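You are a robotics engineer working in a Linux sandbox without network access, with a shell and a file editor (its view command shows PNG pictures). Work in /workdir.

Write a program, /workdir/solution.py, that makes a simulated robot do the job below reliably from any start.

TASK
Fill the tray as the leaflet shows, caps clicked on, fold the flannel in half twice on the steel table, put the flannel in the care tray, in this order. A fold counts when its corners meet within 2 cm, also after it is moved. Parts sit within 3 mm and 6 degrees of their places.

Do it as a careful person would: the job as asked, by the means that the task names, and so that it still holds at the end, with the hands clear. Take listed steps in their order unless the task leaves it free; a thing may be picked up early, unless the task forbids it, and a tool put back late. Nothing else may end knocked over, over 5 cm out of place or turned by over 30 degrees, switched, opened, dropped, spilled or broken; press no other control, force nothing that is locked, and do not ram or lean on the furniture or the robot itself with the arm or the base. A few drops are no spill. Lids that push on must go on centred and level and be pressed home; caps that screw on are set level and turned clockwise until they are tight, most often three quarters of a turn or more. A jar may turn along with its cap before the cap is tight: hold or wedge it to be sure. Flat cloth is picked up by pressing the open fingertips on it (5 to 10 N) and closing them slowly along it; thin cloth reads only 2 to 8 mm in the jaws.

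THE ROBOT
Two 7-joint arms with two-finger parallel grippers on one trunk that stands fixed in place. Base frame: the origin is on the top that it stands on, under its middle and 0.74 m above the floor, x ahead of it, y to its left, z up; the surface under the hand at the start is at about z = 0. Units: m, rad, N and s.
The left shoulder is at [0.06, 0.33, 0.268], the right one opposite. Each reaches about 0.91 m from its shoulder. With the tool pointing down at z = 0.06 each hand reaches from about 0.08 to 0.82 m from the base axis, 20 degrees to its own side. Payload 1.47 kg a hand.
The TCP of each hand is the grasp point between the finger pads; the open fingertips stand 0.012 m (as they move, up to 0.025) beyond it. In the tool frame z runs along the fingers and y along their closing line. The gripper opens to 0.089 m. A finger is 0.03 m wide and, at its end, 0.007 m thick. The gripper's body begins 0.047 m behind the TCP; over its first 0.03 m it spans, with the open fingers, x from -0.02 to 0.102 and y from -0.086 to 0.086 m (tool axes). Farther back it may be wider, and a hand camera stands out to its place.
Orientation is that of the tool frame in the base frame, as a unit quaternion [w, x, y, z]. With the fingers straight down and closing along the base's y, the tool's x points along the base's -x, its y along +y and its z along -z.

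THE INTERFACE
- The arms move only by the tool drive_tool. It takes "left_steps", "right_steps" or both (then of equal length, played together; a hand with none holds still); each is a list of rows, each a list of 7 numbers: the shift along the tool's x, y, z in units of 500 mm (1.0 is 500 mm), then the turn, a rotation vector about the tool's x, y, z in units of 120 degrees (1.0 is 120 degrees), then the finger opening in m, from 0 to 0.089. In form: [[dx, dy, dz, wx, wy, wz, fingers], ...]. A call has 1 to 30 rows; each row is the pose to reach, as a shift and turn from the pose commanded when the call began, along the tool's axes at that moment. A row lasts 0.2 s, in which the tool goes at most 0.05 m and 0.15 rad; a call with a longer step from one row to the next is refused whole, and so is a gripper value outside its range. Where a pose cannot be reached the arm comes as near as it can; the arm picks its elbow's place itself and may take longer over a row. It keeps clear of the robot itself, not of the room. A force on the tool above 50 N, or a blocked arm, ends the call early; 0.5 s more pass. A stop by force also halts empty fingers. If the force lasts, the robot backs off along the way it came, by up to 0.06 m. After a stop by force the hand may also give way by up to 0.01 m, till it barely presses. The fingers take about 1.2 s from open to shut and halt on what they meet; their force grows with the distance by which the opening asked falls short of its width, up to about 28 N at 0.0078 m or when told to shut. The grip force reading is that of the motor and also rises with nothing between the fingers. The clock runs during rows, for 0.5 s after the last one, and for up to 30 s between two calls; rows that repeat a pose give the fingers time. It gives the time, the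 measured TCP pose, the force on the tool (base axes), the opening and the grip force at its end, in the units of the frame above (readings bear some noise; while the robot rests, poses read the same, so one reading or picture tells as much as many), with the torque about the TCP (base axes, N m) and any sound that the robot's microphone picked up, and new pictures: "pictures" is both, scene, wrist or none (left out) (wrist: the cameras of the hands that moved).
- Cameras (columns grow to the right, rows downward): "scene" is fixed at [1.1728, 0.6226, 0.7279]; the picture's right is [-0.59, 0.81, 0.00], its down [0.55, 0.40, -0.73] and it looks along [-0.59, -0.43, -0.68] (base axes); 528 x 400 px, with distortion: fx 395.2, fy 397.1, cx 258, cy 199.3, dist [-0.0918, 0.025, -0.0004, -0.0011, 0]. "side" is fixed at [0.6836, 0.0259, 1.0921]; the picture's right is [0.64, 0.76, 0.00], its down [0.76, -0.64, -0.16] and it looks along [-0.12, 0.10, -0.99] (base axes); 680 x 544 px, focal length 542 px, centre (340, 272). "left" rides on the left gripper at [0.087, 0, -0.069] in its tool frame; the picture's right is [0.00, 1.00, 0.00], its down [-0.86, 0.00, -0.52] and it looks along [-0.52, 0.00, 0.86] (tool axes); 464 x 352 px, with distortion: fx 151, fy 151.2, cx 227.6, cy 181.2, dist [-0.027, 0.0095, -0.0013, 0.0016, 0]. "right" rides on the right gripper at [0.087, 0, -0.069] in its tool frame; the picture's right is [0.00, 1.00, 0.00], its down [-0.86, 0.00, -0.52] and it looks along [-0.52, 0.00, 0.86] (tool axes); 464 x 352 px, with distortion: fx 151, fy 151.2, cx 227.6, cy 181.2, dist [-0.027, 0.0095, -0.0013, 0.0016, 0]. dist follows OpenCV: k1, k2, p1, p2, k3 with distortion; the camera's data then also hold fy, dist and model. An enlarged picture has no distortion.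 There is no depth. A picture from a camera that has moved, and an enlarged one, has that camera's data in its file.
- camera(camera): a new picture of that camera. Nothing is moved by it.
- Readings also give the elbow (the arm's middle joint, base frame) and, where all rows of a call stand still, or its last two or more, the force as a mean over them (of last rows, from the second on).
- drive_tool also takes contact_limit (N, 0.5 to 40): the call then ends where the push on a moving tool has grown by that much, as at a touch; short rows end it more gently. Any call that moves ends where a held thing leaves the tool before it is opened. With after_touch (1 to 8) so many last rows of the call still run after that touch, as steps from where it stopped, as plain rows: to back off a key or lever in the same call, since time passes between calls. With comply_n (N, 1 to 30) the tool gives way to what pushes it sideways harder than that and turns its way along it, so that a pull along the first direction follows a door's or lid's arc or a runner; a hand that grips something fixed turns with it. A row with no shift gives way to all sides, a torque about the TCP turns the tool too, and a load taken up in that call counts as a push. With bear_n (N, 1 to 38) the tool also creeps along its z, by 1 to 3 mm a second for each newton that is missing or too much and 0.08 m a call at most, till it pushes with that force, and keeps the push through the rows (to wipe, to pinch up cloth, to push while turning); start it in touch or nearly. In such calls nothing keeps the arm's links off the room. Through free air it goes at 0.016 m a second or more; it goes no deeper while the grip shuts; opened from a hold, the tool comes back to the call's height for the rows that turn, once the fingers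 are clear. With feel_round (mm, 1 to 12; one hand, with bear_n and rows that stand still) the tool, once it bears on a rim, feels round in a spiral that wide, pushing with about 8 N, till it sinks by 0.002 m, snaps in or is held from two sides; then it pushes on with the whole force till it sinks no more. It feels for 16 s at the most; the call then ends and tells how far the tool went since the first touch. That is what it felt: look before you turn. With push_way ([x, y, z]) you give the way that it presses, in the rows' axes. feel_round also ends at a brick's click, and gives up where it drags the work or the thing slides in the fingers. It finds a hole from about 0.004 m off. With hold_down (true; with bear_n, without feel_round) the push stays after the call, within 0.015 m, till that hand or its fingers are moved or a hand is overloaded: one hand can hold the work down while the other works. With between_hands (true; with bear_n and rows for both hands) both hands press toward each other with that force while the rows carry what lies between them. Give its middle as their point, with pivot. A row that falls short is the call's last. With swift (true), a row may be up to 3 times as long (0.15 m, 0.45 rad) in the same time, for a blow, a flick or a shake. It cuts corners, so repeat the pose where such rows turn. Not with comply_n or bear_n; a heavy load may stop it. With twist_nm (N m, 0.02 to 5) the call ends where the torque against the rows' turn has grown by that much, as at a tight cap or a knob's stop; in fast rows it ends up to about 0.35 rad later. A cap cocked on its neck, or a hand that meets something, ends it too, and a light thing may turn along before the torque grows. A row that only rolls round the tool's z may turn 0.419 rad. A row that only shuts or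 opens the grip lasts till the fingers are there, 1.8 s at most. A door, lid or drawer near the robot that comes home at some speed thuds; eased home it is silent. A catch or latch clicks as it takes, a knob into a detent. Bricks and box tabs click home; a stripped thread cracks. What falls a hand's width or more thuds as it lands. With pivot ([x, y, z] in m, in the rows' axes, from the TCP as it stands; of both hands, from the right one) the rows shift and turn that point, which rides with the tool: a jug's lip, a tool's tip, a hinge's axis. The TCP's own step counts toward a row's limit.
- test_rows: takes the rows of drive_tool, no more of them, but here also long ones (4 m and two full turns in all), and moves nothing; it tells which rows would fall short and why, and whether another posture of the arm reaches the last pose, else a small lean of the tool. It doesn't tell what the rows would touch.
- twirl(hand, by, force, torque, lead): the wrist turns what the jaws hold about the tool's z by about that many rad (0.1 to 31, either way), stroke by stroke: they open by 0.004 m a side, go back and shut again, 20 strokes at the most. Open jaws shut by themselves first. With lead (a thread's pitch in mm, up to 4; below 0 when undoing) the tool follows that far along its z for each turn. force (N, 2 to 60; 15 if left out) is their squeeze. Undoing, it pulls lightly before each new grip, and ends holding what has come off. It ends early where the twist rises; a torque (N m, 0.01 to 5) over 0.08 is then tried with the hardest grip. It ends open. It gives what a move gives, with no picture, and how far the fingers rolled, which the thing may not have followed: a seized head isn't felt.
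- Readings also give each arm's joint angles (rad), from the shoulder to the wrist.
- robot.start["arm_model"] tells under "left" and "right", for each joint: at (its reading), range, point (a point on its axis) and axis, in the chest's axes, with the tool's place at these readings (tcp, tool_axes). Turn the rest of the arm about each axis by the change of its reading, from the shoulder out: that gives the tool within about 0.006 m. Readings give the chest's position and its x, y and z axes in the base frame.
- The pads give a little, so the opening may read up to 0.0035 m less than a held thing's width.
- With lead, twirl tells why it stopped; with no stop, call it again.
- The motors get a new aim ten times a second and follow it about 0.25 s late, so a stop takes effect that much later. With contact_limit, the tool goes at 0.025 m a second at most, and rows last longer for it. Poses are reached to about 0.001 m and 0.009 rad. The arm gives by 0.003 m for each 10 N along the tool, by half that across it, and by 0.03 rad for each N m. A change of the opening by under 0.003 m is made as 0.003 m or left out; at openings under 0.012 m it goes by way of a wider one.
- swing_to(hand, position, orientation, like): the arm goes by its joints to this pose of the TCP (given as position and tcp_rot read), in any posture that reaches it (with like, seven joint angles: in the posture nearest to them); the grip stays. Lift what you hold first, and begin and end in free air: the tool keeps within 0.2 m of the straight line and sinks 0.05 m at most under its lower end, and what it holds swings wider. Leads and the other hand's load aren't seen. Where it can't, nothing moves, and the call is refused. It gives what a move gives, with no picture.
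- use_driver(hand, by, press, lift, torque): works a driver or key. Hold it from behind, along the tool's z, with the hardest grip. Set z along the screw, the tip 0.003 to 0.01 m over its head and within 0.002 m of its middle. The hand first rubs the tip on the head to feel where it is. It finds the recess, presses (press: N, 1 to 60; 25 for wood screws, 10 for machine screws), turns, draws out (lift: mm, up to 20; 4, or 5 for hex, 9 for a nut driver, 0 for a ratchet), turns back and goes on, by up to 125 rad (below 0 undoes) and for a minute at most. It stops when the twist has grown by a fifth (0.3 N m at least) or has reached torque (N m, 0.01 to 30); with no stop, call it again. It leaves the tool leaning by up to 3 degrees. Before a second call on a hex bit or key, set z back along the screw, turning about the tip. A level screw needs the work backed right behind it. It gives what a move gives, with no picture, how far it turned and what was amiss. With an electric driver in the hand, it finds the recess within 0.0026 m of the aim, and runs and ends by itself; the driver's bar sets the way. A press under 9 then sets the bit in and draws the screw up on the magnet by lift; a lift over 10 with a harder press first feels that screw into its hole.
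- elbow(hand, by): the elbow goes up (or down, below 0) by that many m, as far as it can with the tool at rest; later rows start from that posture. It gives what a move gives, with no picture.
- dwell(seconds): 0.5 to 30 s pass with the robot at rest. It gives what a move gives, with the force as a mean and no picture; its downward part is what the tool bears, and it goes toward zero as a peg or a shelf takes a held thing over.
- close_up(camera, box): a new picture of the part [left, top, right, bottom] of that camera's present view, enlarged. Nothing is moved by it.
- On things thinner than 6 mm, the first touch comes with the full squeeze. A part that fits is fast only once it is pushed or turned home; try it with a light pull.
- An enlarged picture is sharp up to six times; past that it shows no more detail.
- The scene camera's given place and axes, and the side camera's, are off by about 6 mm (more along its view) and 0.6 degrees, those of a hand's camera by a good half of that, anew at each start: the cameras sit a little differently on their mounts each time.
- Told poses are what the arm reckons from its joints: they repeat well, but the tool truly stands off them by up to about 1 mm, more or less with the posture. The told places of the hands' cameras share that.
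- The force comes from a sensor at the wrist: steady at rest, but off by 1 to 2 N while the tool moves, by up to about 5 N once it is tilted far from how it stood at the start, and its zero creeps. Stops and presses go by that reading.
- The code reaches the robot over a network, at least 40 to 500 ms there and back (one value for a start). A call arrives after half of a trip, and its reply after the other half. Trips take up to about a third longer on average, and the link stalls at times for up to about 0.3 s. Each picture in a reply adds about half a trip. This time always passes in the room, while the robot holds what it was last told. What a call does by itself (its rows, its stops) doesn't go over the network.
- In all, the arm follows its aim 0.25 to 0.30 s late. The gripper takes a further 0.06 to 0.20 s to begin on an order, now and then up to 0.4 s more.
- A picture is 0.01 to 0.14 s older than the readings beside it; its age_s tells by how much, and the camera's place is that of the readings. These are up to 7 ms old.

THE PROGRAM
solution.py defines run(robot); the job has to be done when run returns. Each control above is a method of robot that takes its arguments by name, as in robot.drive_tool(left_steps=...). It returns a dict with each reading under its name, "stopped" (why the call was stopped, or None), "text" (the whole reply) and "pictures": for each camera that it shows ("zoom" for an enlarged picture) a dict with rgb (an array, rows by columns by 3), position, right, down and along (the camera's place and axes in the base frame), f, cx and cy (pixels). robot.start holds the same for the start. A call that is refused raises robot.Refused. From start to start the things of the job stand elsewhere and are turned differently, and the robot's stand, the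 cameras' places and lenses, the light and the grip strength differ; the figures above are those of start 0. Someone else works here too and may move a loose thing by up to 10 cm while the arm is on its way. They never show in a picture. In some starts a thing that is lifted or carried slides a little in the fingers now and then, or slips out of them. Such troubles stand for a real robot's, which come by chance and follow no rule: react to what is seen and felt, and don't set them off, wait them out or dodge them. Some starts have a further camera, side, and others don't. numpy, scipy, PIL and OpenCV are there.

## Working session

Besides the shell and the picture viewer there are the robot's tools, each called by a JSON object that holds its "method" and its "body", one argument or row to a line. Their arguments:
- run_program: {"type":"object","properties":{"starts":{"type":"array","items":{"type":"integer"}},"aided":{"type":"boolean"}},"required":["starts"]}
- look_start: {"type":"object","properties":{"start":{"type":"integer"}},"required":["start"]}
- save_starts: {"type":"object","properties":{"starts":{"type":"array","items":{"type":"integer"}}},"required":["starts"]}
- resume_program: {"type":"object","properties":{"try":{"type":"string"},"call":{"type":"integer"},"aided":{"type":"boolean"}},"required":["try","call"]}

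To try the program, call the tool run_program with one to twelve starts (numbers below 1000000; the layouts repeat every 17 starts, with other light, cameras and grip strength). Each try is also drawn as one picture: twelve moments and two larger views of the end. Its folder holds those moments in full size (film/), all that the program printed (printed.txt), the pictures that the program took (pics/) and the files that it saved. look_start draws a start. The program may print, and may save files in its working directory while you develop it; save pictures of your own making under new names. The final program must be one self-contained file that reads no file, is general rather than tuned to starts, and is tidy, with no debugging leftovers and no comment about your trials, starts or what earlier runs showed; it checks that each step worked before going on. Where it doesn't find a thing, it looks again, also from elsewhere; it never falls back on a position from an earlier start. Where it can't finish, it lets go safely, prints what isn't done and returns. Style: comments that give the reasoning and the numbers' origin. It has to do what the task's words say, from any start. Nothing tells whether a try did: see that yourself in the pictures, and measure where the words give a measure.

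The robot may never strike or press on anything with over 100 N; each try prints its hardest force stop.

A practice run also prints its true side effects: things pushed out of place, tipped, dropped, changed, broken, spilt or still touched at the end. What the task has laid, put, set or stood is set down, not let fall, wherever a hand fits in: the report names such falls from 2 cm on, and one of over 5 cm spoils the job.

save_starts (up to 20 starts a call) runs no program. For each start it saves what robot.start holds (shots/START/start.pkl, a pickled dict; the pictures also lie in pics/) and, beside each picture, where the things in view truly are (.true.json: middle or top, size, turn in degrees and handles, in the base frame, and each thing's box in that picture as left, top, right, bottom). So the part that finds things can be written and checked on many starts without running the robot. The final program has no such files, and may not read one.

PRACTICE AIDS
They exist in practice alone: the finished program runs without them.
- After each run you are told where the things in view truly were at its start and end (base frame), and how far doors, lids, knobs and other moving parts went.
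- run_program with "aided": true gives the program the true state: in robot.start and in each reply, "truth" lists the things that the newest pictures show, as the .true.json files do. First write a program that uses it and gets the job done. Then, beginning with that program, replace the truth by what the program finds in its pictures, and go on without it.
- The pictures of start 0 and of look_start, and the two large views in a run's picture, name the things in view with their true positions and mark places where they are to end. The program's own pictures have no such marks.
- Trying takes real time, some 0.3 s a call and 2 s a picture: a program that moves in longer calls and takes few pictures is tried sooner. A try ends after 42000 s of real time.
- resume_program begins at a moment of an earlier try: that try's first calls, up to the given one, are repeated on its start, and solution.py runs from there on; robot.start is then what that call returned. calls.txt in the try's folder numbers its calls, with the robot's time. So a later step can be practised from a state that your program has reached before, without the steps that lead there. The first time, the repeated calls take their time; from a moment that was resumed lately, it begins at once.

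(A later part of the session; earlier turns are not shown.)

```bash
cd /workdir/w; cat src/f_tray*
```

```text
# ---------------------------------------------------------------- filling the tray

WRIST_TURN = rad(160)  # the last joint turns 175 degrees each way
SQUEEZE = 0.008  # asking this much under a width gives the whole grip force
PAD = 0.015  # half a finger's width
TIGHT = -0.003  # the hand's model is this much too big
FAR, LEANING = 0.78, rad(35)  # this far from the shoulder, a part may have to be fetched with the hand pitched farther
STEEPEST, FLATTEST = rad(-25), rad(76)  # beyond these pitches the camera or the wrist meets the table


@dataclass
class Stance:
    """A pose of the left hand at a part; the hand comes down aside of it by that vector."""
    position: np.ndarray
    yaw: float
    pitch: float
    merit: float = 0.0
    opening: float = KEEP
    room: float = 0.0
    aside: np.ndarray = field(default_factory=lambda: np.zeros(3))

    def pose(self, shift=0.0, opening=KEEP):
        return [*(self.position + shift), self.yaw, self.pitch, 0, opening]


def stances_round(point, in_tool, pitch, turns=span(WRIST_TURN, rad(5))):
    """The stances, all round, that bring a point of the tool frame to this point."""
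    return [Stance(point - tool_axes(yaw, pitch) @ in_tool, yaw, pitch, -0.01 * abs(pitch))
            for yaw in azimuth("left", point) + turns]


class Filler:
    """Puts the bottles in their sockets and the caps on the bottles, with the left hand."""

    def __init__(self, arms, eyes, scene, pilot, scout):
        self.arms, self.eyes, self.scene, self.pilot, self.scout = arms, eyes, scene, pilot, scout
        self.hold = None  # the held part, with its base and axis in the tool frame

    def fill(self):
        """Bottles first, then caps.  After a setback the others go first, which also makes room."""
        scene = self.scene
        # Working outward, the camera looks over sockets that are still empty.
        outward = way(scene.tray.yaw) @ way(azimuth("left", scene.tray.socket("white")))
        setbacks = dict.fromkeys(sorted(PARTS, key=lambda part: outward * SOCKET_X[part.colour]), 0)
        upset = False
        while len(scene.placed) < len(PARTS):
            part = min(setbacks, key=lambda part: (part in scene.placed, part.kind, setbacks[part]))
            if setbacks[part] > 4:
                raise Trouble(f"the {part} could not be placed")
            try:
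                if upset:
                    self.free_hand()
                    self.scout.sort_out(self.scout.find_tray())
                    upset = False
                self.bring(part, setbacks[part])
                # Should it be missed later on, that is its first setback.
                setbacks[part] = 1
            except Trouble as trouble:
                print(f"Setback with the {part}: {trouble}")
                setbacks[part] += 1
                upset = True

    def bring(self, part, again):
        """Put a part in its place; again counts the setbacks with it, and each of them asks for more room."""
        scene, name = self.scene, str(part)
        self.arms.heard.clear()
        if not (again and self.is_home(part)):
            if again or name not in scene.loose or not scene.loose[name].upright:
                self.scout.search(part)
            # What has fallen may need nudges, a move to a roomy place and up to two quarter turns.
            for _ in range(7):
                if again and not self.can_grasp(scene.loose[name], TIGHT + 0.002 * (again - 1)):
                    self.nudge(name)
                elif self.pick(name).upright and self.upright_pitch() < LEANING:
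                    break
                else:
                    self.set_down()
                self.scout.search(part)
            else:
                raise Trouble("it will not stand up in the clear")
            self.insert(part)
            if not self.is_home(part, self.arms.pose("left")[3:5]):
                raise Trouble("it is not in its place")
        scene.loose.pop(name, None)
        scene.placed.append(part)

    def choose(self, part, stances, openings, ignore=(), mind_cloth=True):
        """The best of these stances at a part, with the best of these openings."""
        others = self.scene.others(part, *ignore)
        foot, now = circle(part.base, part.radius)[0][::4], self.arms.pose("left")[3]
        options = []
        for stance in stances:
            axes, toward = tool_axes(stance.yaw, stance.pitch), azimuth("left", stance.position)
            yaw = nearest_turn(stance.yaw, toward)
            if abs(yaw - toward) > WRIST_TURN or not all(reachable("left", stance.position + z * UP, axes) for z in (0, 0.12)):
                continue
            # The right upper arm's housing stands out 0.13 from its shoulder, and would stop the hand as it rises.
            balls = stance.position + HAND_BALLS[:, :3] @ axes.T
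            if np.min(np.linalg.norm((balls - SHOULDER["right"])[:, :2], axis=1) - HAND_BALLS[:, 3]) < 0.13:
                continue
            screened = hidden(foot, stance.position + axes @ CAMERA_AT + 0.03 * UP, others).mean()
            for opening in openings:
                room = self.scene.room(stance.position + hand_points(opening) @ axes.T, others, mind_cloth)
                # Room counts up to 12 mm; a wide opening, a clear view and a short turn count for less.
                merit = (stance.merit + min(room, 0.012) + 0.4 * opening - 0.004 * screened
                         - 0.0005 * (abs(yaw - now) + abs(yaw - toward)))
                options.append((merit - (room < 0), replace(stance, yaw=yaw, opening=opening, room=room)))
        if not options:
            raise Trouble("its place is out of reach")
        return best(options)[1]

    def plan_grasp(self, part):
        """How to take a part; the pads are to hold it in the way that it will be put down."""
        scene, tip = self.scene, tip_length(2 * part.radius)
        openings = 2 * (part.radius + np.array([0.011, 0.007, 0.004]))
        # A bottle is taken high enough for the fingertips to stay over the deck, a cap just over its rim.
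        grip = DECK_Z - SEAT_Z + 0.009 if part.kind == "bottle" else 0.004
        stances = []
        if part.upright:
            far = np.linalg.norm(part.base[:2] - SHOULDER["left"][:2]) > FAR
            for pitch in rad([0, 10, 20, 30] + [45, 55] * bool(far)):
                # A leaning finger has a lower corner, and the part is taken toward that corner.
                on_tips = np.array([-PAD * np.sin(pitch), 0, tip - 0.004 * (pitch > LEANING)])
                stances += stances_round(part.base + (grip + 0.009 * np.sin(pitch)) * UP, on_tips, pitch)
        else:
            # Pitching the hand up turns whatever points to the camera's side upward.  Only a
            # grasp that leans the other way leaves enough pitch for a quarter turn.
            lying = part.axis[2] > -0.7
            length, depth = (part.height / 2, part.radius) if lying else (part.radius, part.height / 2)
            yaws = heading(part.axis) + rad(np.add.outer([0, 180], [-8, 0, 8])) if lying else span(np.pi, rad(10))
            for yaw in yaws.ravel():
                forward = not lying or way(yaw) @ part.axis[:2] > 0
                for pitch in rad([-20, -15, 0, 15, 30]):
                    point = part.middle + at_height((max(grip, PAD + 0.002) - length) * forward * way(yaw),
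                                                    0.0015 + PAD * abs(np.sin(pitch)) - depth)
                    skew = abs(across(way(yaw)) @ part.axis[:2])
                    stances.append(Stance(point - tip * tool_axes(yaw, pitch)[:, 2], yaw, pitch,
                                          0.015 * (forward and pitch < 0) - 0.03 * skew - 0.002 * abs(pitch)))
        on_table = part.upright and part.base[2] < 0.003
        stance = self.choose(part, stances, openings, mind_cloth=on_table)
        cloth = scene.heap.data[scene.heap.query_ball_point(part.base[:2], 0.06)]
        if stance.room < 0 and on_table and len(cloth):
            # The flannel's edge lies over it: reach in under that from the side, with the pads' edges.
            away = at_height(unit(part.base[:2] - cloth.mean(0)), 0)
            stances = [replace(stance, position=stance.position + 0.006 * away, aside=0.035 * away,
                               merit=stance.merit + 0.005 * way(stance.yaw) @ away[:2])
                       for stance in stances if abs(way(stance.yaw) @ away[:2]) > 0.98]
            stance = self.choose(part, stances, openings[1:], mind_cloth=False)
        return stance

    def can_grasp(self, part, room):
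        """Whether a grasp is within reach and has this much room."""
        with suppress(Trouble):
            return self.plan_grasp(part).room >= room
        return False

    def nudge(self, name):
        """Drag a part, with the fingertips astride it, from where they cannot get round it."""
        scene, part = self.scene, self.scene.loose[name]
        core = at_height(np.linspace(part.base, part.top, 3), max(part.middle[2], 0.02))

        def merit(shift):
            # Up to 0.66 from the shoulder, the hand gets at a lying part whichever way that points.
            beyond = np.linalg.norm((part.middle + shift - SHOULDER["left"])[:2]) - 0.66
            return sum(scene.room(core + share * shift, scene.others(part)) for share in (0.3, 0.6, 1)) - 3 * max(beyond, 0)

        shift = max(at_height(0.04 * way(span(np.pi, rad(15))), 0), key=merit)
        crown = part.middle + (part.radius if abs(part.axis[2]) < 0.7 else part.height / 2) * UP
        stances = [replace(stance, merit=stance.merit + 0.005 * abs(way(stance.yaw) @ part.axis[:2]))
                   for pitch in rad([0, -15, 15, 30])
                   for stance in stances_round(crown, np.array([0, 0, tip_length(0)]), pitch)]
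        stance = self.choose(part, stances, [part.radius], mind_cloth=False)
        if stance.room < TIGHT - 0.01:
            raise Trouble("there is no room for the hand")
        self.pilot.travel("left", stance.pose(0.015 * UP, stance.opening))
        self.sink(0.025, 3)
        self.sink(0.001, 4)
        self.arms.to("left", stance.position + shift, step=0.005, contact_limit=8)
        scene.loose[name] = part.moved((self.arms.position("left") - stance.position) * [1, 1, 0])

    def confirm(self, part, *rivals):
        """Look at the part under the hand once more, for it may have been moved."""
        view = self.eyes.close([part.base, part.top], 0.03)
        seen = self.scout.recognise([part, *rivals], [view], 0.014)
        if seen is None:
            raise Trouble("it is not as it was seen")
        self.scene.loose[str(part)] = seen
        return seen

    def pick(self, name):
        """Take a loose part, and give it as it stood or lay."""
        arms, scene = self.arms, self.scene
        for _ in range(3):
            part = scene.loose[name]
            stance = self.plan_grasp(part)
            if stance.room < TIGHT:
                raise Trouble("there is no room for the hand")
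            # The fingertips wait over the tallest loose thing.
            tallest = max(DECK_Z, *(max(other.top[2], other.base[2], 2 * other.radius) for other in scene.loose.values()))
            hover = stance.aside + max(tallest + 0.04 - stance.position[2], 0.02) * UP
            self.pilot.travel("left", stance.pose(hover, stance.opening), then=[stance.pose()])
            seen = self.confirm(part, part.flipped())
            if np.linalg.norm(seen.middle - part.middle) < 0.005 and seen.axis @ part.axis > 0:
                break
        else:
            raise Trouble("it does not keep still")
        stance.position = stance.position + seen.middle - part.middle
        arms.move({"left": [stance.pose(shift) for shift in (hover, stance.aside, 0)]}, step=0.005, contact_limit=6)
        if np.linalg.norm(arms.position("left") - stance.position) > 0.004:
            raise Trouble("the hand met something")
        part, seen = seen, self.confirm(seen)
        shift = seen.middle - part.middle
        if abs(shift[:2] @ across(way(stance.yaw))) > 0.006:
            raise Trouble("it has moved")
        if np.linalg.norm(shift) > 0.002:
            arms.move({"left": [stance.pose(shift)]}, step=0.005, contact_limit=6)
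        arms.fingers(["left"], 2 * part.radius - SQUEEZE)
        axes = arms.axes("left")
        # The pads bring the part to their middle.
        self.hold = replace(part, base=(seen.base - arms.position("left")) @ axes * [1, 0, 1],
                            axis=unit(seen.axis @ axes * [1, 0, 1]))
        del scene.loose[name]
        if not self.holding():
            raise Trouble("the fingers did not get it")
        if stance.aside.any():
            arms.move({"left": [stance.pose(stance.aside + 0.002 * UP)]}, step=0.01)
        return seen

    def holding(self):
        return self.hold is not None and abs(self.arms.width("left") - 2 * self.hold.radius) < 0.005

    def carried(self):
        axes = self.arms.axes("left")
        return replace(self.hold, base=self.arms.position("left") + axes @ self.hold.base, axis=axes @ self.hold.axis)

    def upright_pitch(self):
        """The pitch at which the held part stands upright."""
        return np.arctan2(self.hold.axis[0], -self.hold.axis[2])

    def detour(self, start, goal):
        """The corners of the way on which a part would do least harm by falling; one that falls far rolls off the table."""
        scene, tray = self.scene, self.scene.tray
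        turns = [start, *tray.to_base(grid(span(0.3, 0.05), span(0.25, 0.05)))]
        ways = np.array([[start, turn, last, goal] for turn in turns for last in (goal, goal + 0.1 * across(way(tray.yaw)))])
        points = np.linspace(ways[:, :-1], ways[:, 1:], 31)[1::2]
        tops = [(tray, DECK_Z), (scene.heap, 0.06), *((other, other.middle[2] + other.height / 2) for other in scene.others())]
        # It has to be up from 7 cm before a thing on.
        height = np.max([top + 0.015 - np.maximum(thing.distance(at_height(points, top - 0.005)) - 0.07, 0) for thing, top in tops], 0)
        # The bay's walls would catch it.
        harm = np.maximum(height, 0.036) ** 2 * np.where(np.all(np.abs(tray.to_own(points) - [0, BAY_Y]) < BAY_HALF, -1), 0.2, 1)
        # No corner is near the leaflet, the table's edge, the other arm or the ends of this one's reach.
        corners = ways[:, 1:3]
        left, right = (np.linalg.norm(corners - SHOULDER[hand][:2], axis=-1) for hand in HANDS)
        free = ((scene.leaflet.to_own(corners)[..., 1] < -0.15) & (scene.table.to_own(corners)[..., 1] > 0.1)
                & (np.abs(left - 0.5) < 0.2) & (right > 0.36) | (corners == ways[:, ::3]).all(-1))
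        costs = np.sum(harm.mean(0) * np.linalg.norm(np.diff(ways, axis=1), axis=-1), 1)
        return ways[np.argmin(costs + ~free.all(1))]

    def carry(self, stance, rise):
        """Take the held part to this height over a stance, slowly and no higher than the things on the way ask."""
        ends = [circle(end, self.hold.radius, self.hold.axis)[0][::4] for end in (self.hold.base, self.hold.top)]
        body = np.concatenate([hand_points(2 * self.hold.radius), *ends])
        arms, start, goal = self.arms, self.arms.pose("left"), np.array(stance.pose(rise * UP))
        if abs(goal[4] - start[4]) > rad(10) or max(start[4], goal[4]) > LEANING:
            return self.pilot.travel("left", goal, TRAVEL_Z + 0.03, [stance.pose()], step=0.03)
        corners = self.detour(start[:2], goal[:2])
        gone = np.cumsum(np.r_[0, np.linalg.norm(np.diff(corners, axis=0), axis=1) + 1e-6])
        route = np.c_[corners, start[2:] + np.outer(gone / gone[-1], (goal - start)[2:])]
        self.pilot.ease("left", [*route, stance.pose()])
        path = arms.rows({"left": route}, 0.01)["left"]
        needs = []
        for pose in path:
            points = at_height(pose, 0) + body @ tool_axes(*pose[3:6]).T
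            # It stays 1 cm over any cap, found or not.
            needs.append(next((z for z in np.arange(0.036 - points[:, 2].min(), 0.2, 0.01)
                               if self.scene.room(points + (z - 0.01) * UP, self.scene.others()) > 0.012), 0.2))
        needs[0], needs[-1] = max(needs[0], arms.position("left")[2]), goal[2]
        # It rises by 1 cm for each cm of its way, and is up 3 cm early.
        ahead = np.abs(np.subtract.outer(*[np.arange(len(path))] * 2))
        path[:, 2] = np.max(needs - 0.01 * np.maximum(ahead - 3, 0), 1)
        arms.move({"left": [*path[:-1:3], path[-1], goal]}, 0.032)

    def check_hold(self, *points, tilt=rad(24)):
        """See how the part sits in the fingers now; it can slide between the pads, and tip by up to this tilt."""
        part, position, axes = self.carried(), self.arms.position("left"), self.arms.axes("left")
        view = self.eyes.close([part.base, part.top, *points], 0.035)
        match, seen = part.slid(view, 0.006, tilt, [self.scene.tray], axes)
        if match < 0.32:
            match, seen = best([(match, seen), part.slid(view, 0.016, tilt, [self.scene.tray], axes)])
        if match < 0.24 or not self.holding():
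            raise Trouble("it is not to be seen in the fingers")
        self.hold = replace(seen, base=(seen.base - position) @ axes, axis=seen.axis @ axes)
        return view

    def sink(self, depth, force, step=0.002):
        """Straight down by up to this depth, till the push reaches the force."""
        return self.arms.to("left", z=self.arms.position("left")[2] - depth, step=step, contact_limit=force)

    def let_go(self, opening):
        self.arms.fingers(["left"], opening)
        self.hold = None
        self.arms.to("left", z=self.arms.position("left")[2] + 0.03, step=0.015)

    def insert(self, part):
        """Bring the held part into its socket or onto its bottle's neck, and let go once it is down."""
        arms, scene = self.arms, self.scene
        bottle = Part(part.colour, "bottle")
        depth = DECK_Z - SEAT_Z if part.kind == "bottle" else bottle.height - SIZES[part.colour][3]
        # A cap that is on its neck rests 3 mm high till it is pressed.
        slack = depth / 2 if part.kind == "bottle" else 0.0048
        sure = False
        for attempt in range(5):
            seat, hold = scene.seat(part), self.hold
            stances = stances_round(seat.base, self.hold.base, self.upright_pitch())
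            stance = self.choose(seat, stances, [2 * part.radius + 0.01], [bottle], mind_cloth=False)
            if stance.room < TIGHT:
                raise Trouble("there is no room for the hand")
            self.carry(stance, depth + 0.02)
            view = self.check_hold(scene.tray.socket(part.colour), tilt=0.0 if sure else rad(24))
            held, sure = self.carried(), False
            if not self.scout.follow_tray(view, [held]):
                self.scout.find_tray()
                continue
            if held.axis[2] < np.cos(rad(2.5)):
                # Before its own colour an edge may be mistaken, so the tilt is taken anew over the bay's bare floor.
                self.hold, sure = hold, True
                over_bay = stance.position + at_height(0.07 * across(way(scene.tray.yaw)), 0)
                self.carry(replace(stance, position=over_bay), depth + 0.02)
                self.check_hold()
                continue
            # Socket and neck leave about 1 mm of play, so both ends are taken from the same picture.
            screens = [held, *scene.others(bottle)]
            mouth = (sight(view, scene.tray.ring(part.colour), screens) if part.kind == "bottle"
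                     else scene.seat(bottle).sight(view, [scene.tray, *screens]))
            goal = scene.seat(part).base + fit([mouth], 0.003)[0]
            for _ in range(2):
                target = arms.position("left") + goal + (depth + 0.003) * UP - self.carried().base
                arms.to("left", target, target[2], step=0.02)
            # A firmer push takes it over the mouth's edge.  Feeling round drags the tray, and comes last.
            for push, force in enumerate((4, 10, 6)[:2 if attempt < 2 else 3]):
                if push == 2:
                    arms.call("drive_tool", left_steps=[[0, 0, 0, 0, 0, 0, arms.opening["left"]]] * 5, bear_n=8,
                              feel_round=3, push_way=(-UP @ arms.axes("left")).tolist())
                met = self.sink(max(self.carried().base[2] - goal[2], 0) + 0.002, force)["stopped"]
                if part.kind == "cap" and push == 0 and not (met or self.sink(0.006, force)["stopped"]) and self.holding():
                    # A cap that was cocked on the neck can have drawn the bottle out.
                    scene.placed = [other for other in scene.placed if other.colour != part.colour]
                    raise Trouble("its bottle is not under it")
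                if self.holding() and self.carried().base[2] - goal[2] < slack:
                    return self.let_go(stance.opening)
        raise Trouble("it does not go in")

    def is_home(self, part, turn=None):
        """Whether the part is seen in its place and, if it is a cap, is or gets clicked on."""
        scene = self.scene
        seat = scene.seat(part)
        # From straight above, a ring would pass for a bottle's shoulder.
        pose = self.scout.station(seat.base[:2] + 0.09 * across(way(scene.tray.yaw)), TRAVEL_Z + 0.01)
        if turn is not None:
            pose = [*self.arms.position("left")[:2], TRAVEL_Z + 0.01, *turn, 0, KEEP]
        self.pilot.travel("left", pose)
        view = self.eyes.close(seat.middle, 0.09)
        self.scout.follow_tray(view, [seat])
        screens = [scene.tray, *scene.others(part, Part(part.colour, "bottle"))]
        match, seen = scene.seat(part).fitted([view], 0.004, screens, np.eye(3))
        top = view.sample(view.colours[part.colour if part.kind == "cap" else "white"], circle(seen.top, 0.004)[0])
        if match.mean() < 0.28 or min(seen.tint([view], screens), top.mean()) < 0.3:
            return False
        return part.kind == "bottle" or "snap" in self.arms.heard or self.press(scene.seat(part))

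    def press(self, cap):
        """Press a cap home with the shut fingertips, for between the pads it would only slide."""
        arms = self.arms
        stances = [stance for pitch in rad([0, 10, 20]) for stance in
                   stances_round(cap.top, np.array([-PAD * (pitch > 0), 0, tip_length(0)]), pitch)]
        stance = self.choose(cap, stances, [0.0], [Part(cap.colour, "bottle")], mind_cloth=False)
        arms.fingers(["left"], 0)
        self.pilot.travel("left", stance.pose(0.008 * UP))
        for force in (33, 40, 40, 0):
            self.sink(0.02, 3)
            proud = arms.position("left")[2] - stance.position[2]
            # A bare neck is 8 mm lower than a cap.  The arm gives by 12 mm under 40 N.
            if proud > -0.004 and force:
                self.sink(0.02, force)
            arms.move({"left": [stance.pose(0.008 * UP)]}, step=0.02)
            if proud < -0.004 or "snap" in arms.heard:
                return proud > -0.004
        if proud > 0.002:
            raise Trouble("it does not click")
        return True

    def set_down(self):
        """Put the held part on a roomy spot of the table, as nearly upright as the hand can turn it."""
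        arms, scene = self.arms, self.scene
        arms.to("left", z=max(arms.position("left")[2], TRAVEL_Z + 0.02), step=0.03)
        self.check_hold()
        part = self.hold
        pitches = nearest_turn(self.upright_pitch() + rad(np.array([0, -90, 90, 180])), 0)
        # A part that is let go at a lean of 8 degrees rights itself.
        pitch = next(np.clip(pitch, STEEPEST, FLATTEST) for pitch in pitches if STEEPEST < pitch < FLATTEST + rad(8))
        lean = abs(np.cos(pitch - self.upright_pitch()))
        opening = 2 * part.radius + 0.016
        # Its middle comes down to this height, or the last few mm short of it where a finger is lower.
        height = max(lean * part.height / 2 + (1 - lean) * part.radius,
                     ((part.middle - hand_points(opening)) @ tool_axes(0, pitch)[2]).max() - 0.002)
        # From the side, the wrist keeps its usual bend however far the hand is pitched.
        turns, stances = rad(np.array([-120, -100, -80, 80, 100, 120])), []
        for distance, turn in grid(np.arange(0.34, 0.7, 0.03), rad(np.arange(-70, 40, 4))):
            xy = SHOULDER["left"][:2] + distance * way(turn)
            # To take it from any side again, the camera needs 0.12 of room.
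            room = min(scene.room(at_height([xy], 0.031), scene.others()), scene.tray.distance(at_height(xy, 0.02)), 0.12)
            clear = scene.leaflet.to_own(xy)[1] < -0.08 and np.linalg.norm(xy - SHOULDER["right"][:2]) > 0.36
            if clear and scene.table.to_own(xy)[1] > 0.09 and not scene.ground(xy) and room > 0.055:
                for stance in stances_round(at_height(xy, height + 0.003), part.middle, pitch, turns):
                    # The wrist, too, is to stay well off the leaflet, the mast and the other arm.
                    wrist = stance.position - 0.3 * tool_axes(stance.yaw, pitch)[:, 2]
                    if scene.leaflet.to_own(wrist)[1] < -0.1 and scene.table.to_own(wrist)[0] > 0.1:
                        stances.append(replace(stance, merit=0.1 * room - 0.02 * abs(distance - 0.5)))
        stance = self.choose(self.carried(), stances, [opening])
        if stance.room < TIGHT:
            raise Trouble("there is no room to put it down")
        self.carry(stance, 0.015)
        self.check_hold()
        self.sink(self.carried().middle[2] - height + 0.003, 3)
        scene.loose[str(part)] = self.carried()
        self.let_go(stance.opening)

    def free_hand(self):
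        """After a setback, put down what the hand still holds."""
        arms = self.arms
        if self.holding():
            self.set_down()
        else:
            self.let_go(min(max(arms.opening["left"], arms.width("left") + 0.01), WIDE))
        arms.to("left", z=max(arms.position("left")[2], TRAVEL_Z))
        arms.fingers(["left"], WIDE)
```

```bash
cd /workdir/w; cat src/e_pilot.py; grep -n "def reachable" -A22 src/*.py; cat ed.py; cat fk.sh
```

```text
# ---------------------------------------------------------------- getting about

TRAVEL_Z = 0.145  # the fingertips clear the tallest capped bottle by 2 cm
SWING_Z = 0.21  # a change of posture may dip the tool by 5 cm
# Where each hand is out of the other's way, and the right one out of the pictures.
ASIDE = {"left": np.array([0.58, 0.32, 0.33, rad(-30), 0, 0, WIDE]), "right": np.array([0.3, -0.56, 0.3, rad(20), 0, 0, 0.06])}
TWISTS = (-0.8, -0.4, 0.0, 0.4, 0.8)
# Balls (x, y, z, radius) that fill out the mast between the arms, and a hand in its tool frame.
MAST = np.r_[[[0, 0, 0.03, 0.05], [0, 0, 0.07, 0.045]], np.linspace([-0.01, 0, 0.11, 0.025], [-0.13, 0, 0.6, 0.025], 15)]
HAND_BALLS = np.concatenate([grid([0], [-0.04, 0.04], [0], [0.025]), grid([0], [-0.05, 0, 0.05], [-0.07, -0.12], [0.038]),
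                             grid([0.075], [0], [-0.075], [0.035]), grid([0], [0], [-0.17, -0.22], [0.048])])


class Pilot:
    """Takes a hand from place to place over the things, and minds its elbow.

    The upper arm's twist creeps with every trip of the hand.  Left alone, the
    elbow would end up in the leaflet or down on the table.
    """

    def __init__(self, arms, scene):
        self.arms, self.scene = arms, scene

    def strain(self, hand, course):
        """How awkward a run of joint angles is: 0 is easy, 1 is worth a change of posture."""
        course = np.array(course)
        strain = 4 * max(0, np.abs(course[:, 2]).max() - 0.9) + 4 * max(0, np.abs(course[:, 6]).max() - 2.85)
        strain += 4 * max(0, np.abs(course[:, 4]).max() - 1.3)
        gap = 0.03
        for joints in course[::2]:
            _, _, points, axes = self.arms.links(hand, joints)
            upper = np.outer([0, 0.2, 0.4, 0.7, 1], points[2] - SHOULDER[hand]) + SHOULDER[hand]
            # The links are 0.047 in radius; the first third of the upper arm runs 0.062 aside.
            body = np.concatenate([upper, upper[:3] - 0.062 * axes[1], np.linspace(points[3], points[4], 4)])
            gap = min(gap, body[:, 2].min() - 0.16)
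            if self.scene.leaflet:
                gap = min(gap, self.scene.leaflet.distance(body).min() - 0.047)
        return strain + (0.03 - gap) / 0.005

    def ease(self, hand, path):
        """Take the posture, here in free air, in which the path ahead is easiest."""
        arms = self.arms
        now = self.strain(hand, arms.foresee(hand, arms.joints(hand), path))
        if now < 1:
            return
        postures = [arms.twisted(hand, arms.pose(hand), twist) for twist in TWISTS]
        strains = [self.strain(hand, arms.foresee(hand, joints, path)) + 0.2 * abs(joints[2]) for joints in postures]
        for index in np.argsort(strains):
            if strains[index] > now - 0.6:
                return
            if arms.position(hand)[2] < SWING_Z - 0.01:
                arms.to(hand, z=SWING_Z)
            if arms.swing(hand, arms.twisted(hand, arms.pose(hand), TWISTS[index])):
                return

    def balls(self, hand, pose):
        """Middles and radii of balls that fill out the hand, the wrist, the forearm and the shoulder at a pose."""
        _, _, points, _ = self.arms.links(hand, self.arms.twisted(hand, pose, 0.0))
        middles = np.concatenate([pose[:3] + HAND_BALLS[:, :3] @ tool_axes(*pose[3:6]).T,
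                                  np.linspace(points[3], points[4], 6), points[5:],
                                  at_height([SHOULDER[hand]] * 4, [0.04, 0.12, 0.2, 0.28])])
        return np.c_[middles, np.r_[HAND_BALLS[:, 3], [0.05] * 8, [0.07] * 4]]

    def apart(self, poses):
        """The least gap between the two arms, and from them to the mast, at a pose for each hand."""
        left, right = (self.balls(hand, np.array(poses[hand])) for hand in HANDS)
        return min((cdist(some[:, :3], others[:, :3]) - some[:, 3:] - others[:, 3]).min()
                   for some, others in ((left, right), (left, MAST), (right, MAST)))

    def route(self, hand, pose, over):
        """Up to a height, across and down to the pose."""
        start, goal, shoulder = self.arms.pose(hand), np.array(pose, float), SHOULDER[hand][:2]
        clear = np.r_[start[:2], max(start[2], min(over, TRAVEL_Z)), start[3:]]
        start[2] = max(start[2], over, goal[2])
        goal[2] = max(over, goal[2])
        path = [start, goal]
        # Turned round with a steep pitch, the wrist would go through straight.
        if max(abs(start[4]), abs(goal[4])) > rad(35):
            path[1:1] = [np.r_[end[:4], 0, end[5:]] for end in path]
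        # Close by its shoulder the arm would fold up, so the way bends round that.
        middle = (start[:2] + goal[:2]) / 2 - shoulder
        if np.linalg.norm(middle) < 0.22:
            path.insert(len(path) // 2, np.r_[shoulder + 0.25 * unit(middle), (start + goal)[2:4] / 2, 0, 0, KEEP])
        for point in path:
            # A stretched arm can only be higher if it is drawn in.
            while np.linalg.norm(point[:2] - shoulder) > 0.55 and not reachable(hand, point[:3], tool_axes(*point[3:6])):
                point[:2] -= 0.01 * unit(point[:2] - shoulder)
        return [clear, *path, pose]

    def travel(self, hand, pose, over=TRAVEL_Z, then=(), step=0.045):
        """Go to a pose over the things; then is the path that is meant to follow."""
        self.ease(hand, self.route(hand, pose, over) + list(then))
        self.arms.move({hand: self.route(hand, pose, over)}, step)
src/d_things.py:190:def reachable(hand, position, axes, bend=0.35):
src/d_things.py-191-    """Whether the arm has this pose with its elbow well bent, and its wrist by this much at least."""
src/d_things.py-192-    # The wrist bends 0.247 behind the TCP and 0.076 aside; the links to it are 0.298 and 0.351 long.
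src/d_things.py-193-    wrist = position - 0.247 * axes[:, 2] - SHOULDER[hand]
src/d_things.py-194-    wrist -= 0.076 * unit(wrist - (wrist @ axes[:, 2]) * axes[:, 2])
src/d_things.py-195-    length = np.linalg.norm(wrist)
src/d_things.py-196-    if not 0.135 < length < 0.625:
src/d_things.py-197-        return False
src/d_things.py-198-    # The forearm's axis lies 0.22 rad steeper than its link.
src/d_things.py-199-    slope = np.arcsin(wrist[2] / length) - np.arccos((length ** 2 + 0.351 ** 2 - 0.298 ** 2) / (0.702 * length)) - 0.22
src/d_things.py-200-    forearm = np.append(np.cos(slope) * unit(wrist[:2]), np.sin(slope))
src/d_things.py-201-    return forearm @ axes[:, 2] < np.cos(bend)
src/d_things.py-202-
def sub(f,a,b,n=1):
    import glob; f=glob.glob('/workdir/w/src/'+f+'*')[0]
    s=open(f).read(); assert s.count(a)==n,(f,a,s.count(a)); open(f,'w').write(s.replace(a,b))
# usage: fk.sh PDROP layout...
p=$1; shift; printf "%s\n" "$@" | xargs -P2 -I{} sh -c "OMP_NUM_THREADS=1 timeout 500 python3 /workdir/w/fake.py {} {} $p > /tmp/fk_{}.txt 2>&1"; for k in "$@"; do uniq /tmp/fk_$k.txt | tail -${N:-12} | cut -c1-170; done
```

```bash
cd /workdir/w; cat src/h_flannel.py | sed -n 1,290p
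```

```text
# ---------------------------------------------------------------- the flannel

SITE_Y = 0.205  # from the table's edge to the middle of the spread flannel, which is short of the mast
HOVER_Z = 0.14
HANG_Z = 0.37  # here the flannel hangs free by two corners
SPAN = 0.115  # half the hands' distance at which its edge is still slack
LOOSE = 0.016  # the opening at which the fingers begin to let go
# Spreading: (way beyond the site, height).  The hem lands first and the rest is drawn out after it.
DRAW = ((0.195, HANG_Z), (0.165, 0.32), (-0.07, 0.08), (-0.13, 0.04))
# Folding: (way still to go, height).  The fingers hold it 0.1 m from the fold, and stay within that.
ARC = ((0.12, 0.115), (0.087, 0.115), (0.025, 0.072))
# Laying the folded flannel down: (way still to go, height).  It hangs 0.14 m below the TCP and must clear the bottles.
DRAPE = ((0.115, 0.27), (0.12, 0.16), (0.112, 0.118), (0.045, 0.074))
STACK_Z = 0.022  # the top of the four layers


def level(xy, z, yaw, opening=0.0):
    """A pose with the fingers straight down."""
    return np.array([*xy, z, yaw, 0, 0, opening])


@dataclass
class Pinch:
    """How a hand takes cloth, or lets it go.

    One fingertip stays on the spot.  The other sweeps inward as the fingers shut, or back as they
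    open, and the hand leans to keep that one lower by drop.  With no inward, both move alike.
    """
    spot: np.ndarray
    yaw: float
    opening: float
    inward: np.ndarray = field(default_factory=lambda: np.zeros(2))
    drop: float = 0.0
    least: float = 0.0  # the opening at which the spot lies midway between the fingertips

    def pose(self, z, opening=None):
        """The pose with the spot at this height."""
        opening = self.opening if opening is None else opening
        side = np.round(across(way(self.yaw)) @ self.inward)
        # Leaning by more than 22 degrees, the gripper's body would come down on the table.
        roll = side * np.arcsin(np.clip(self.drop / (opening + 0.007), -0.375, 0.375))
        spot = tool_axes(self.yaw, 0, roll) @ [0, side * (self.least - opening) / 2, tip_length(opening)]
        return np.r_[at_height(self.spot, z) - spot, self.yaw, 0, roll, opening]

    def low(self):
        """The pose with the fingertips about to touch."""
        return self.pose(self.drop + 0.006)

    def holding(self, z):
        return np.r_[self.pose(z, self.least)[:6], 0]


class Folder:
    """Spreads the flannel out, folds it twice and lays it in the tray."""

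    def __init__(self, arms, eyes, scene, pilot, scout):
        self.arms, self.eyes, self.scene, self.pilot, self.scout = arms, eyes, scene, pilot, scout
        self.xy = None  # where the flannel is expected
        self.yaw = None  # the heading along which it lies: from the open end to the second fold
        self.released = None  # where the fingers last let it go, which is on its top layer
        self.covered = None  # the lower corners' place, as seen before the second fold covered it
        self.tried = []  # pairs of tips that did not lead to a spread flannel
        self.taken = {}  # by hand, the pinch by which it holds the flannel

    def fold_and_stow(self):
        """Look, and take the step that fits; whatever is not a neat fold of our own is spread out anew."""
        steps = (self.first_fold, self.second_fold, self.stow)
        self.yaw = self.scene.table.yaw
        done = setbacks = 0
        before = 0.0  # the share of its area that it covered before two hands last lifted it
        for _ in range(45):
            try:
                shape = self.look(min(done, 2))
                if done == 3 and self.is_stowed(shape):
                    return self.pilot.travel("left", ASIDE["left"])
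                ready = next((folds for folds in range(min(done, 2), -1, -1) if self.is_ready(shape, folds)), None)
                share = shape.area / SIDE ** 2
                if ready is not None and steps[ready](shape):
                    done = ready + 1
                elif share < 0.6 and (done or abs(share - before) < 0.08 or shape.is_folded(2, self.yaw)):
                    # Two hands would take all the layers at once, and lay them down as they are.
                    self.peel(shape, setbacks)
                    done, before = 0, 0.0
                else:
                    done = 0
                    self.spread(shape)
                    before = share
                setbacks = 0
            except Trouble as trouble:
                print(f"Setback with the flannel: {trouble}")
                self.put_back()
                setbacks += 1
                if setbacks > 5:
                    raise
        raise Trouble("the flannel does not come out neatly")

    def is_ready(self, shape, folds):
        """Whether it has so many neat folds and lies on the table, about as it was laid."""
        yaw = self.scene.table.yaw
        corners = shape.corners(yaw)
        return (shape.is_folded(folds, yaw) and not self.scene.ground(shape.middle)
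                and abs(nearest_turn(heading(corners[1] - corners[0]) - yaw, 0)) < rad(25)
                and (folds < 2 or self.mismatch(shape, yaw) < MEET))

    def is_stowed(self, shape):
        return (np.all(np.abs(self.scene.tray.to_own(shape.points) - [0, BAY_Y]) < BAY_HALF + 0.008)
                and shape.is_folded(2, self.yaw) and self.mismatch(shape, self.yaw) < MEET)

    def mismatch(self, shape, yaw):
        """How far the corners of the twice folded flannel lie apart."""
        corner, outward = shape.open_corner(yaw)
        ground = self.scene.ground(shape.middle)
        found = [shape.top_corner(corner, outward, ground + STACK_Z), *shape.jutting(corner, outward, ground + 0.014)]
        if self.covered is not None:
            found.append(self.covered)
        # Seen from outside, the upper layers no longer hide the corners of the lower ones.
        for z, turn in grid([0.155, 0.12], rad([45, 15, 75])):
            pose = level(corner, z, nearest_turn(heading(outward) + turn, azimuth("left", corner)), WIDE)
            if self.gap({"left": [pose]}) > 0:
                self.pilot.travel("left", pose)
                found += self.outline(corner, ground + 0.007, 0.075).jutting(corner, outward, ground + 0.007)
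                break
        return cdist(found, found).max()

    def outline(self, xy, z, reach):
        """The flannel round a place, as the left camera sees it from where it is."""
        view = self.eyes.close(at_height(xy, z), reach)
        cloth, light = view.cloth(self.scene.tray_tone), view.hsv[2]
        if self.scene.ground(xy):
            # In deep shade, the bay's walls lose the green that sets them off from the flannel.
            cloth = cloth * (light > 0.42 * np.average(light, weights=cloth + 1e-9))
        return Shape(view, cloth, xy, z)

    def look(self, folds):
        """The whole flannel from above, with the right hand out of the way."""
        self.pilot.travel("right", ASIDE["right"])
        for _ in range(4):
            if self.xy is None:
                self.scene.find_cloth(self.scout.find_tray())
                if not self.scene.heap.n:
                    continue
                self.xy = (self.scene.heap.mins + self.scene.heap.maxes) / 2
            xy, self.xy = self.xy, None
            self.pilot.travel("left", self.scout.station(xy, 0.22 if folds == 2 else 0.31, rad(15), WIDE))
            shape = self.outline(xy, 0.004 + 0.005 * folds, 0.17 if folds == 2 else 0.25)
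            # Even in a heap, it covers over an eighth of its area.
            if shape.area > SIDE ** 2 / 8 or not shape.whole:
                self.xy = shape.middle
            if shape.area > SIDE ** 2 / 8 and (shape.whole or np.linalg.norm(shape.middle - xy) < 0.015):
                return shape
        raise Trouble("it is not to be seen whole")

    def corner(self, expected, outward, aside):
        """A corner as seen from close by; outward and aside are the ways out over its two edges."""
        x, y = np.array([outward, aside]) @ (self.outline(expected, 0.008, 0.075).points - expected).T
        end, side = 0.0, 0.0
        for near in (0.015, 0.005):
            # The sheen on a crease cuts slits into the outline, so each row counts by its outermost point.
            ends = np.array([x[np.abs(side - y - row) < STRIDE].max(initial=-1) for row in np.arange(near, 0.055, STRIDE)])
            ends = ends[np.abs(ends - end) < 0.045]
            # A corner that is held above it may hide much of the end, and only ever looks farther out.
            end = np.percentile(ends, 20) if len(ends) else end
            sides = y[(np.abs(x - end + 0.018) < 0.01) & (np.abs(y) < 0.03)]
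            if min(len(ends), len(sides)) < 4:
                raise Trouble("its corner is not where it was")
            side = np.median(sides)
        return expected + end * outward + side * aside

    def gap(self, paths):
        """The least room that the hands have at these poses, to each other and to the things; -1 if out of reach."""
        gaps = []
        if len(paths) == 2:
            # The left hand waits over its pinch while the right one comes.
            left, right = (np.r_[paths[hand][0][:2], 0.125, paths[hand][0][3:]] for hand in HANDS)
            gaps += [self.pilot.apart({"left": left, "right": right + share * (ASIDE["right"] - right)}) for share in (0.1, 0.25, 0.5)]
        for poses in zip(*paths.values()):
            poses = dict(zip(paths, poses))
            for hand, pose in poses.items():
                axes = tool_axes(*pose[3:6])
                if abs(pose[3] - azimuth(hand, pose)) > WRIST_TURN or not reachable(hand, pose[:3], axes, 0.35 if pose[5] == 0 else 0.15):
                    return -1
                gaps.append(self.scene.room(pose[:3] + hand_points(pose[6]) @ axes.T, self.scene.others(), False))
            gaps.append(self.pilot.apart({**ASIDE, **poses}))
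        return min(gaps)

    def hover(self, pinches, paths):
        """Bring the hands over their pinches; paths are what is to follow."""
        if "left" not in pinches:
            self.pilot.travel("left", ASIDE["left"], HOVER_Z)
        for hand, pinch in pinches.items():
            self.pilot.travel(hand, pinch.pose(0.1), HOVER_Z, [pinch.low(), *paths[hand]])

    def take(self, pinches, paths, force, least):
        """Press the open fingertips on the cloth, shut them slowly and go to the first pose of the paths."""
        arms = self.arms
        arms.move({hand: [pinch.pose(0.055)] for hand, pinch in pinches.items()})
        arms.move({hand: [pinch.low()] for hand, pinch in pinches.items()}, step=0.005, contact_limit=5)
        arms.move({hand: [np.full(7, KEEP)] * 5 for hand in pinches}, bear_n=force)
        heights = {hand: arms.position(hand)[2] - pinch.pose(0)[2] for hand, pinch in pinches.items()}
        self.taken = pinches
        # Shut faster than 4 mm a row, the fingertips slide over the cloth.
        openings = np.r_[np.arange(max(pinch.opening for pinch in pinches.values()), 0, -0.004)[1:], 0, 0]
        for _ in range(3):
            try:
                arms.move({hand: [pinch.pose(heights[hand], opening) for opening in openings]
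                           for hand, pinch in pinches.items()}, bear_n=force)
                break
            except Slip:
                # A crease that flattens between the pads passes for that; they are not shut yet.
                openings = openings[openings < max(map(arms.width, pinches)) + 1e-6]
        # The four layers read 0.016.
        if max(map(arms.width, pinches)) > 0.03:
            self.taken = {}
            raise Trouble("the fingers met something hard")
        arms.move({hand: path[:1] for hand, path in paths.items()}, 0.025)
        if min(map(arms.width, pinches)) < least:
            raise Trouble("the fingers did not get it")

    def lay(self, pinches, z, stroke=True):
        """Open one finger only, so that the end in the fingers falls out flat after it."""
        self.taken, self.released = {}, pinches["left"].spot
        self.arms.fingers(list(pinches), LOOSE)
        self.arms.move({hand: [pinch.pose(z, opening) for opening in np.r_[np.linspace(LOOSE, pinch.opening, 8)[1:], pinch.opening]]
                        for hand, pinch in pinches.items()})
        if stroke:
            self.stroke(pinches, z)
        self.rise(pinches)

    def stroke(self, pinches, z):
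        """Let the second finger follow the first, just over the cloth; that tips over an end which has curled back."""
        shifts = np.r_[np.arange(0.008, 0.041, 0.008), 0.04]
        # Close to the robot's foot, the stroke may fall short.
        with suppress(Trouble):
            self.arms.move({hand: [replace(pinch, spot=pinch.spot - shift * pinch.inward).pose(z, pinch.opening - shift)
                                   for shift in shifts] for hand, pinch in pinches.items()})

    def rise(self, hands):
        self.arms.move({hand: [[KEEP, KEEP, max(self.arms.position(hand)[2], 0.11), *[KEEP] * 4]] for hand in hands}, 0.025)

    def put_back(self):
        """After a setback, let down what is still held, and leave the hands open and clear."""
        arms = self.arms
        holding = {hand: pinch for hand, pinch in self.taken.items() if arms.width(hand) > 0.001}
        self.taken = {}
        for hand in set(HANDS) - set(holding):
            arms.fingers([hand], max(arms.opening[hand], 0.05))
            self.pilot.travel(hand, ASIDE[hand]) if holding else self.rise([hand])
        if len(holding) == 1:
            (hand, pinch), = holding.items()
            # From high up it is laid out at the site, where it cannot slide off the table.
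            if arms.position(hand)[2] > 0.13:
                return self.draw([hand], 1, 0.0)
            arms.move({hand: [level(pinch.spot, KEEP, pinch.yaw)]}, 0.025)
        if holding:
            arms.move({hand: [level([KEEP, KEEP], 0.055, KEEP)] for hand in holding}, 0.025, contact_limit=8)
            arms.fingers(list(holding), 0.05)
            self.rise(holding)

    # ---- spreading

    def site(self):
        """Where to spread it: 2.5 cm short of the tray, and no farther out than the right hand reaches well."""
        table = self.scene.table
        nearest = table.to_own(self.scene.tray.to_base(SQUARE * TRAY_HALF))[:, 0].min()
        return Frame(table.to_base([min(nearest - SIDE / 2 - 0.025, 0.24), SITE_Y]), table.yaw)

    def hanging(self, hand, sense, half, beyond=0.15, z=HANG_Z):
        """The pose in which a hand holds its corner; sense is 1 to draw it toward the table's edge, -1 away from it."""
        site, side = self.site(), 1 if hand == "left" else -1
        # The flannel is drawn 1 cm past the site's middle; toward the mast, that is made up for.
        pose = level(site.to_base([side * half, sense * (beyond + 0.005) - 0.005]), z, site.yaw - rad(45) * (1 + sense + side))
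        if hand == "left" and sense < 0:
            # High over the table's edge, it only reaches with its fingers leaning outward.
            pose[4] = np.interp(z, [0.08, HANG_Z], [0, rad(30)])
        return pose

    def drawing(self, hand, sense, half):
        return [self.hanging(hand, sense, half, *point) for point in DRAW]

    def plan_lift(self, tips, sense=1, opening=0.06):
        """Pinches for these tips (place and inward heading, by hand), paths that hang the flannel up and the sense; or None."""
        half = SPAN * (len(tips) - 1)
        ends = {hand: self.hanging(hand, sense, half) for hand in tips}
        middle = np.mean([xy for xy, _ in tips.values()], 0)
        turn = 0.0
        if len(tips) == 2:
            # Turned farther than this, the arms would cross.
            turn = nearest_turn(self.scene.table.yaw - heading(tips["left"][0] - tips["right"][0]), rad(-45))
```

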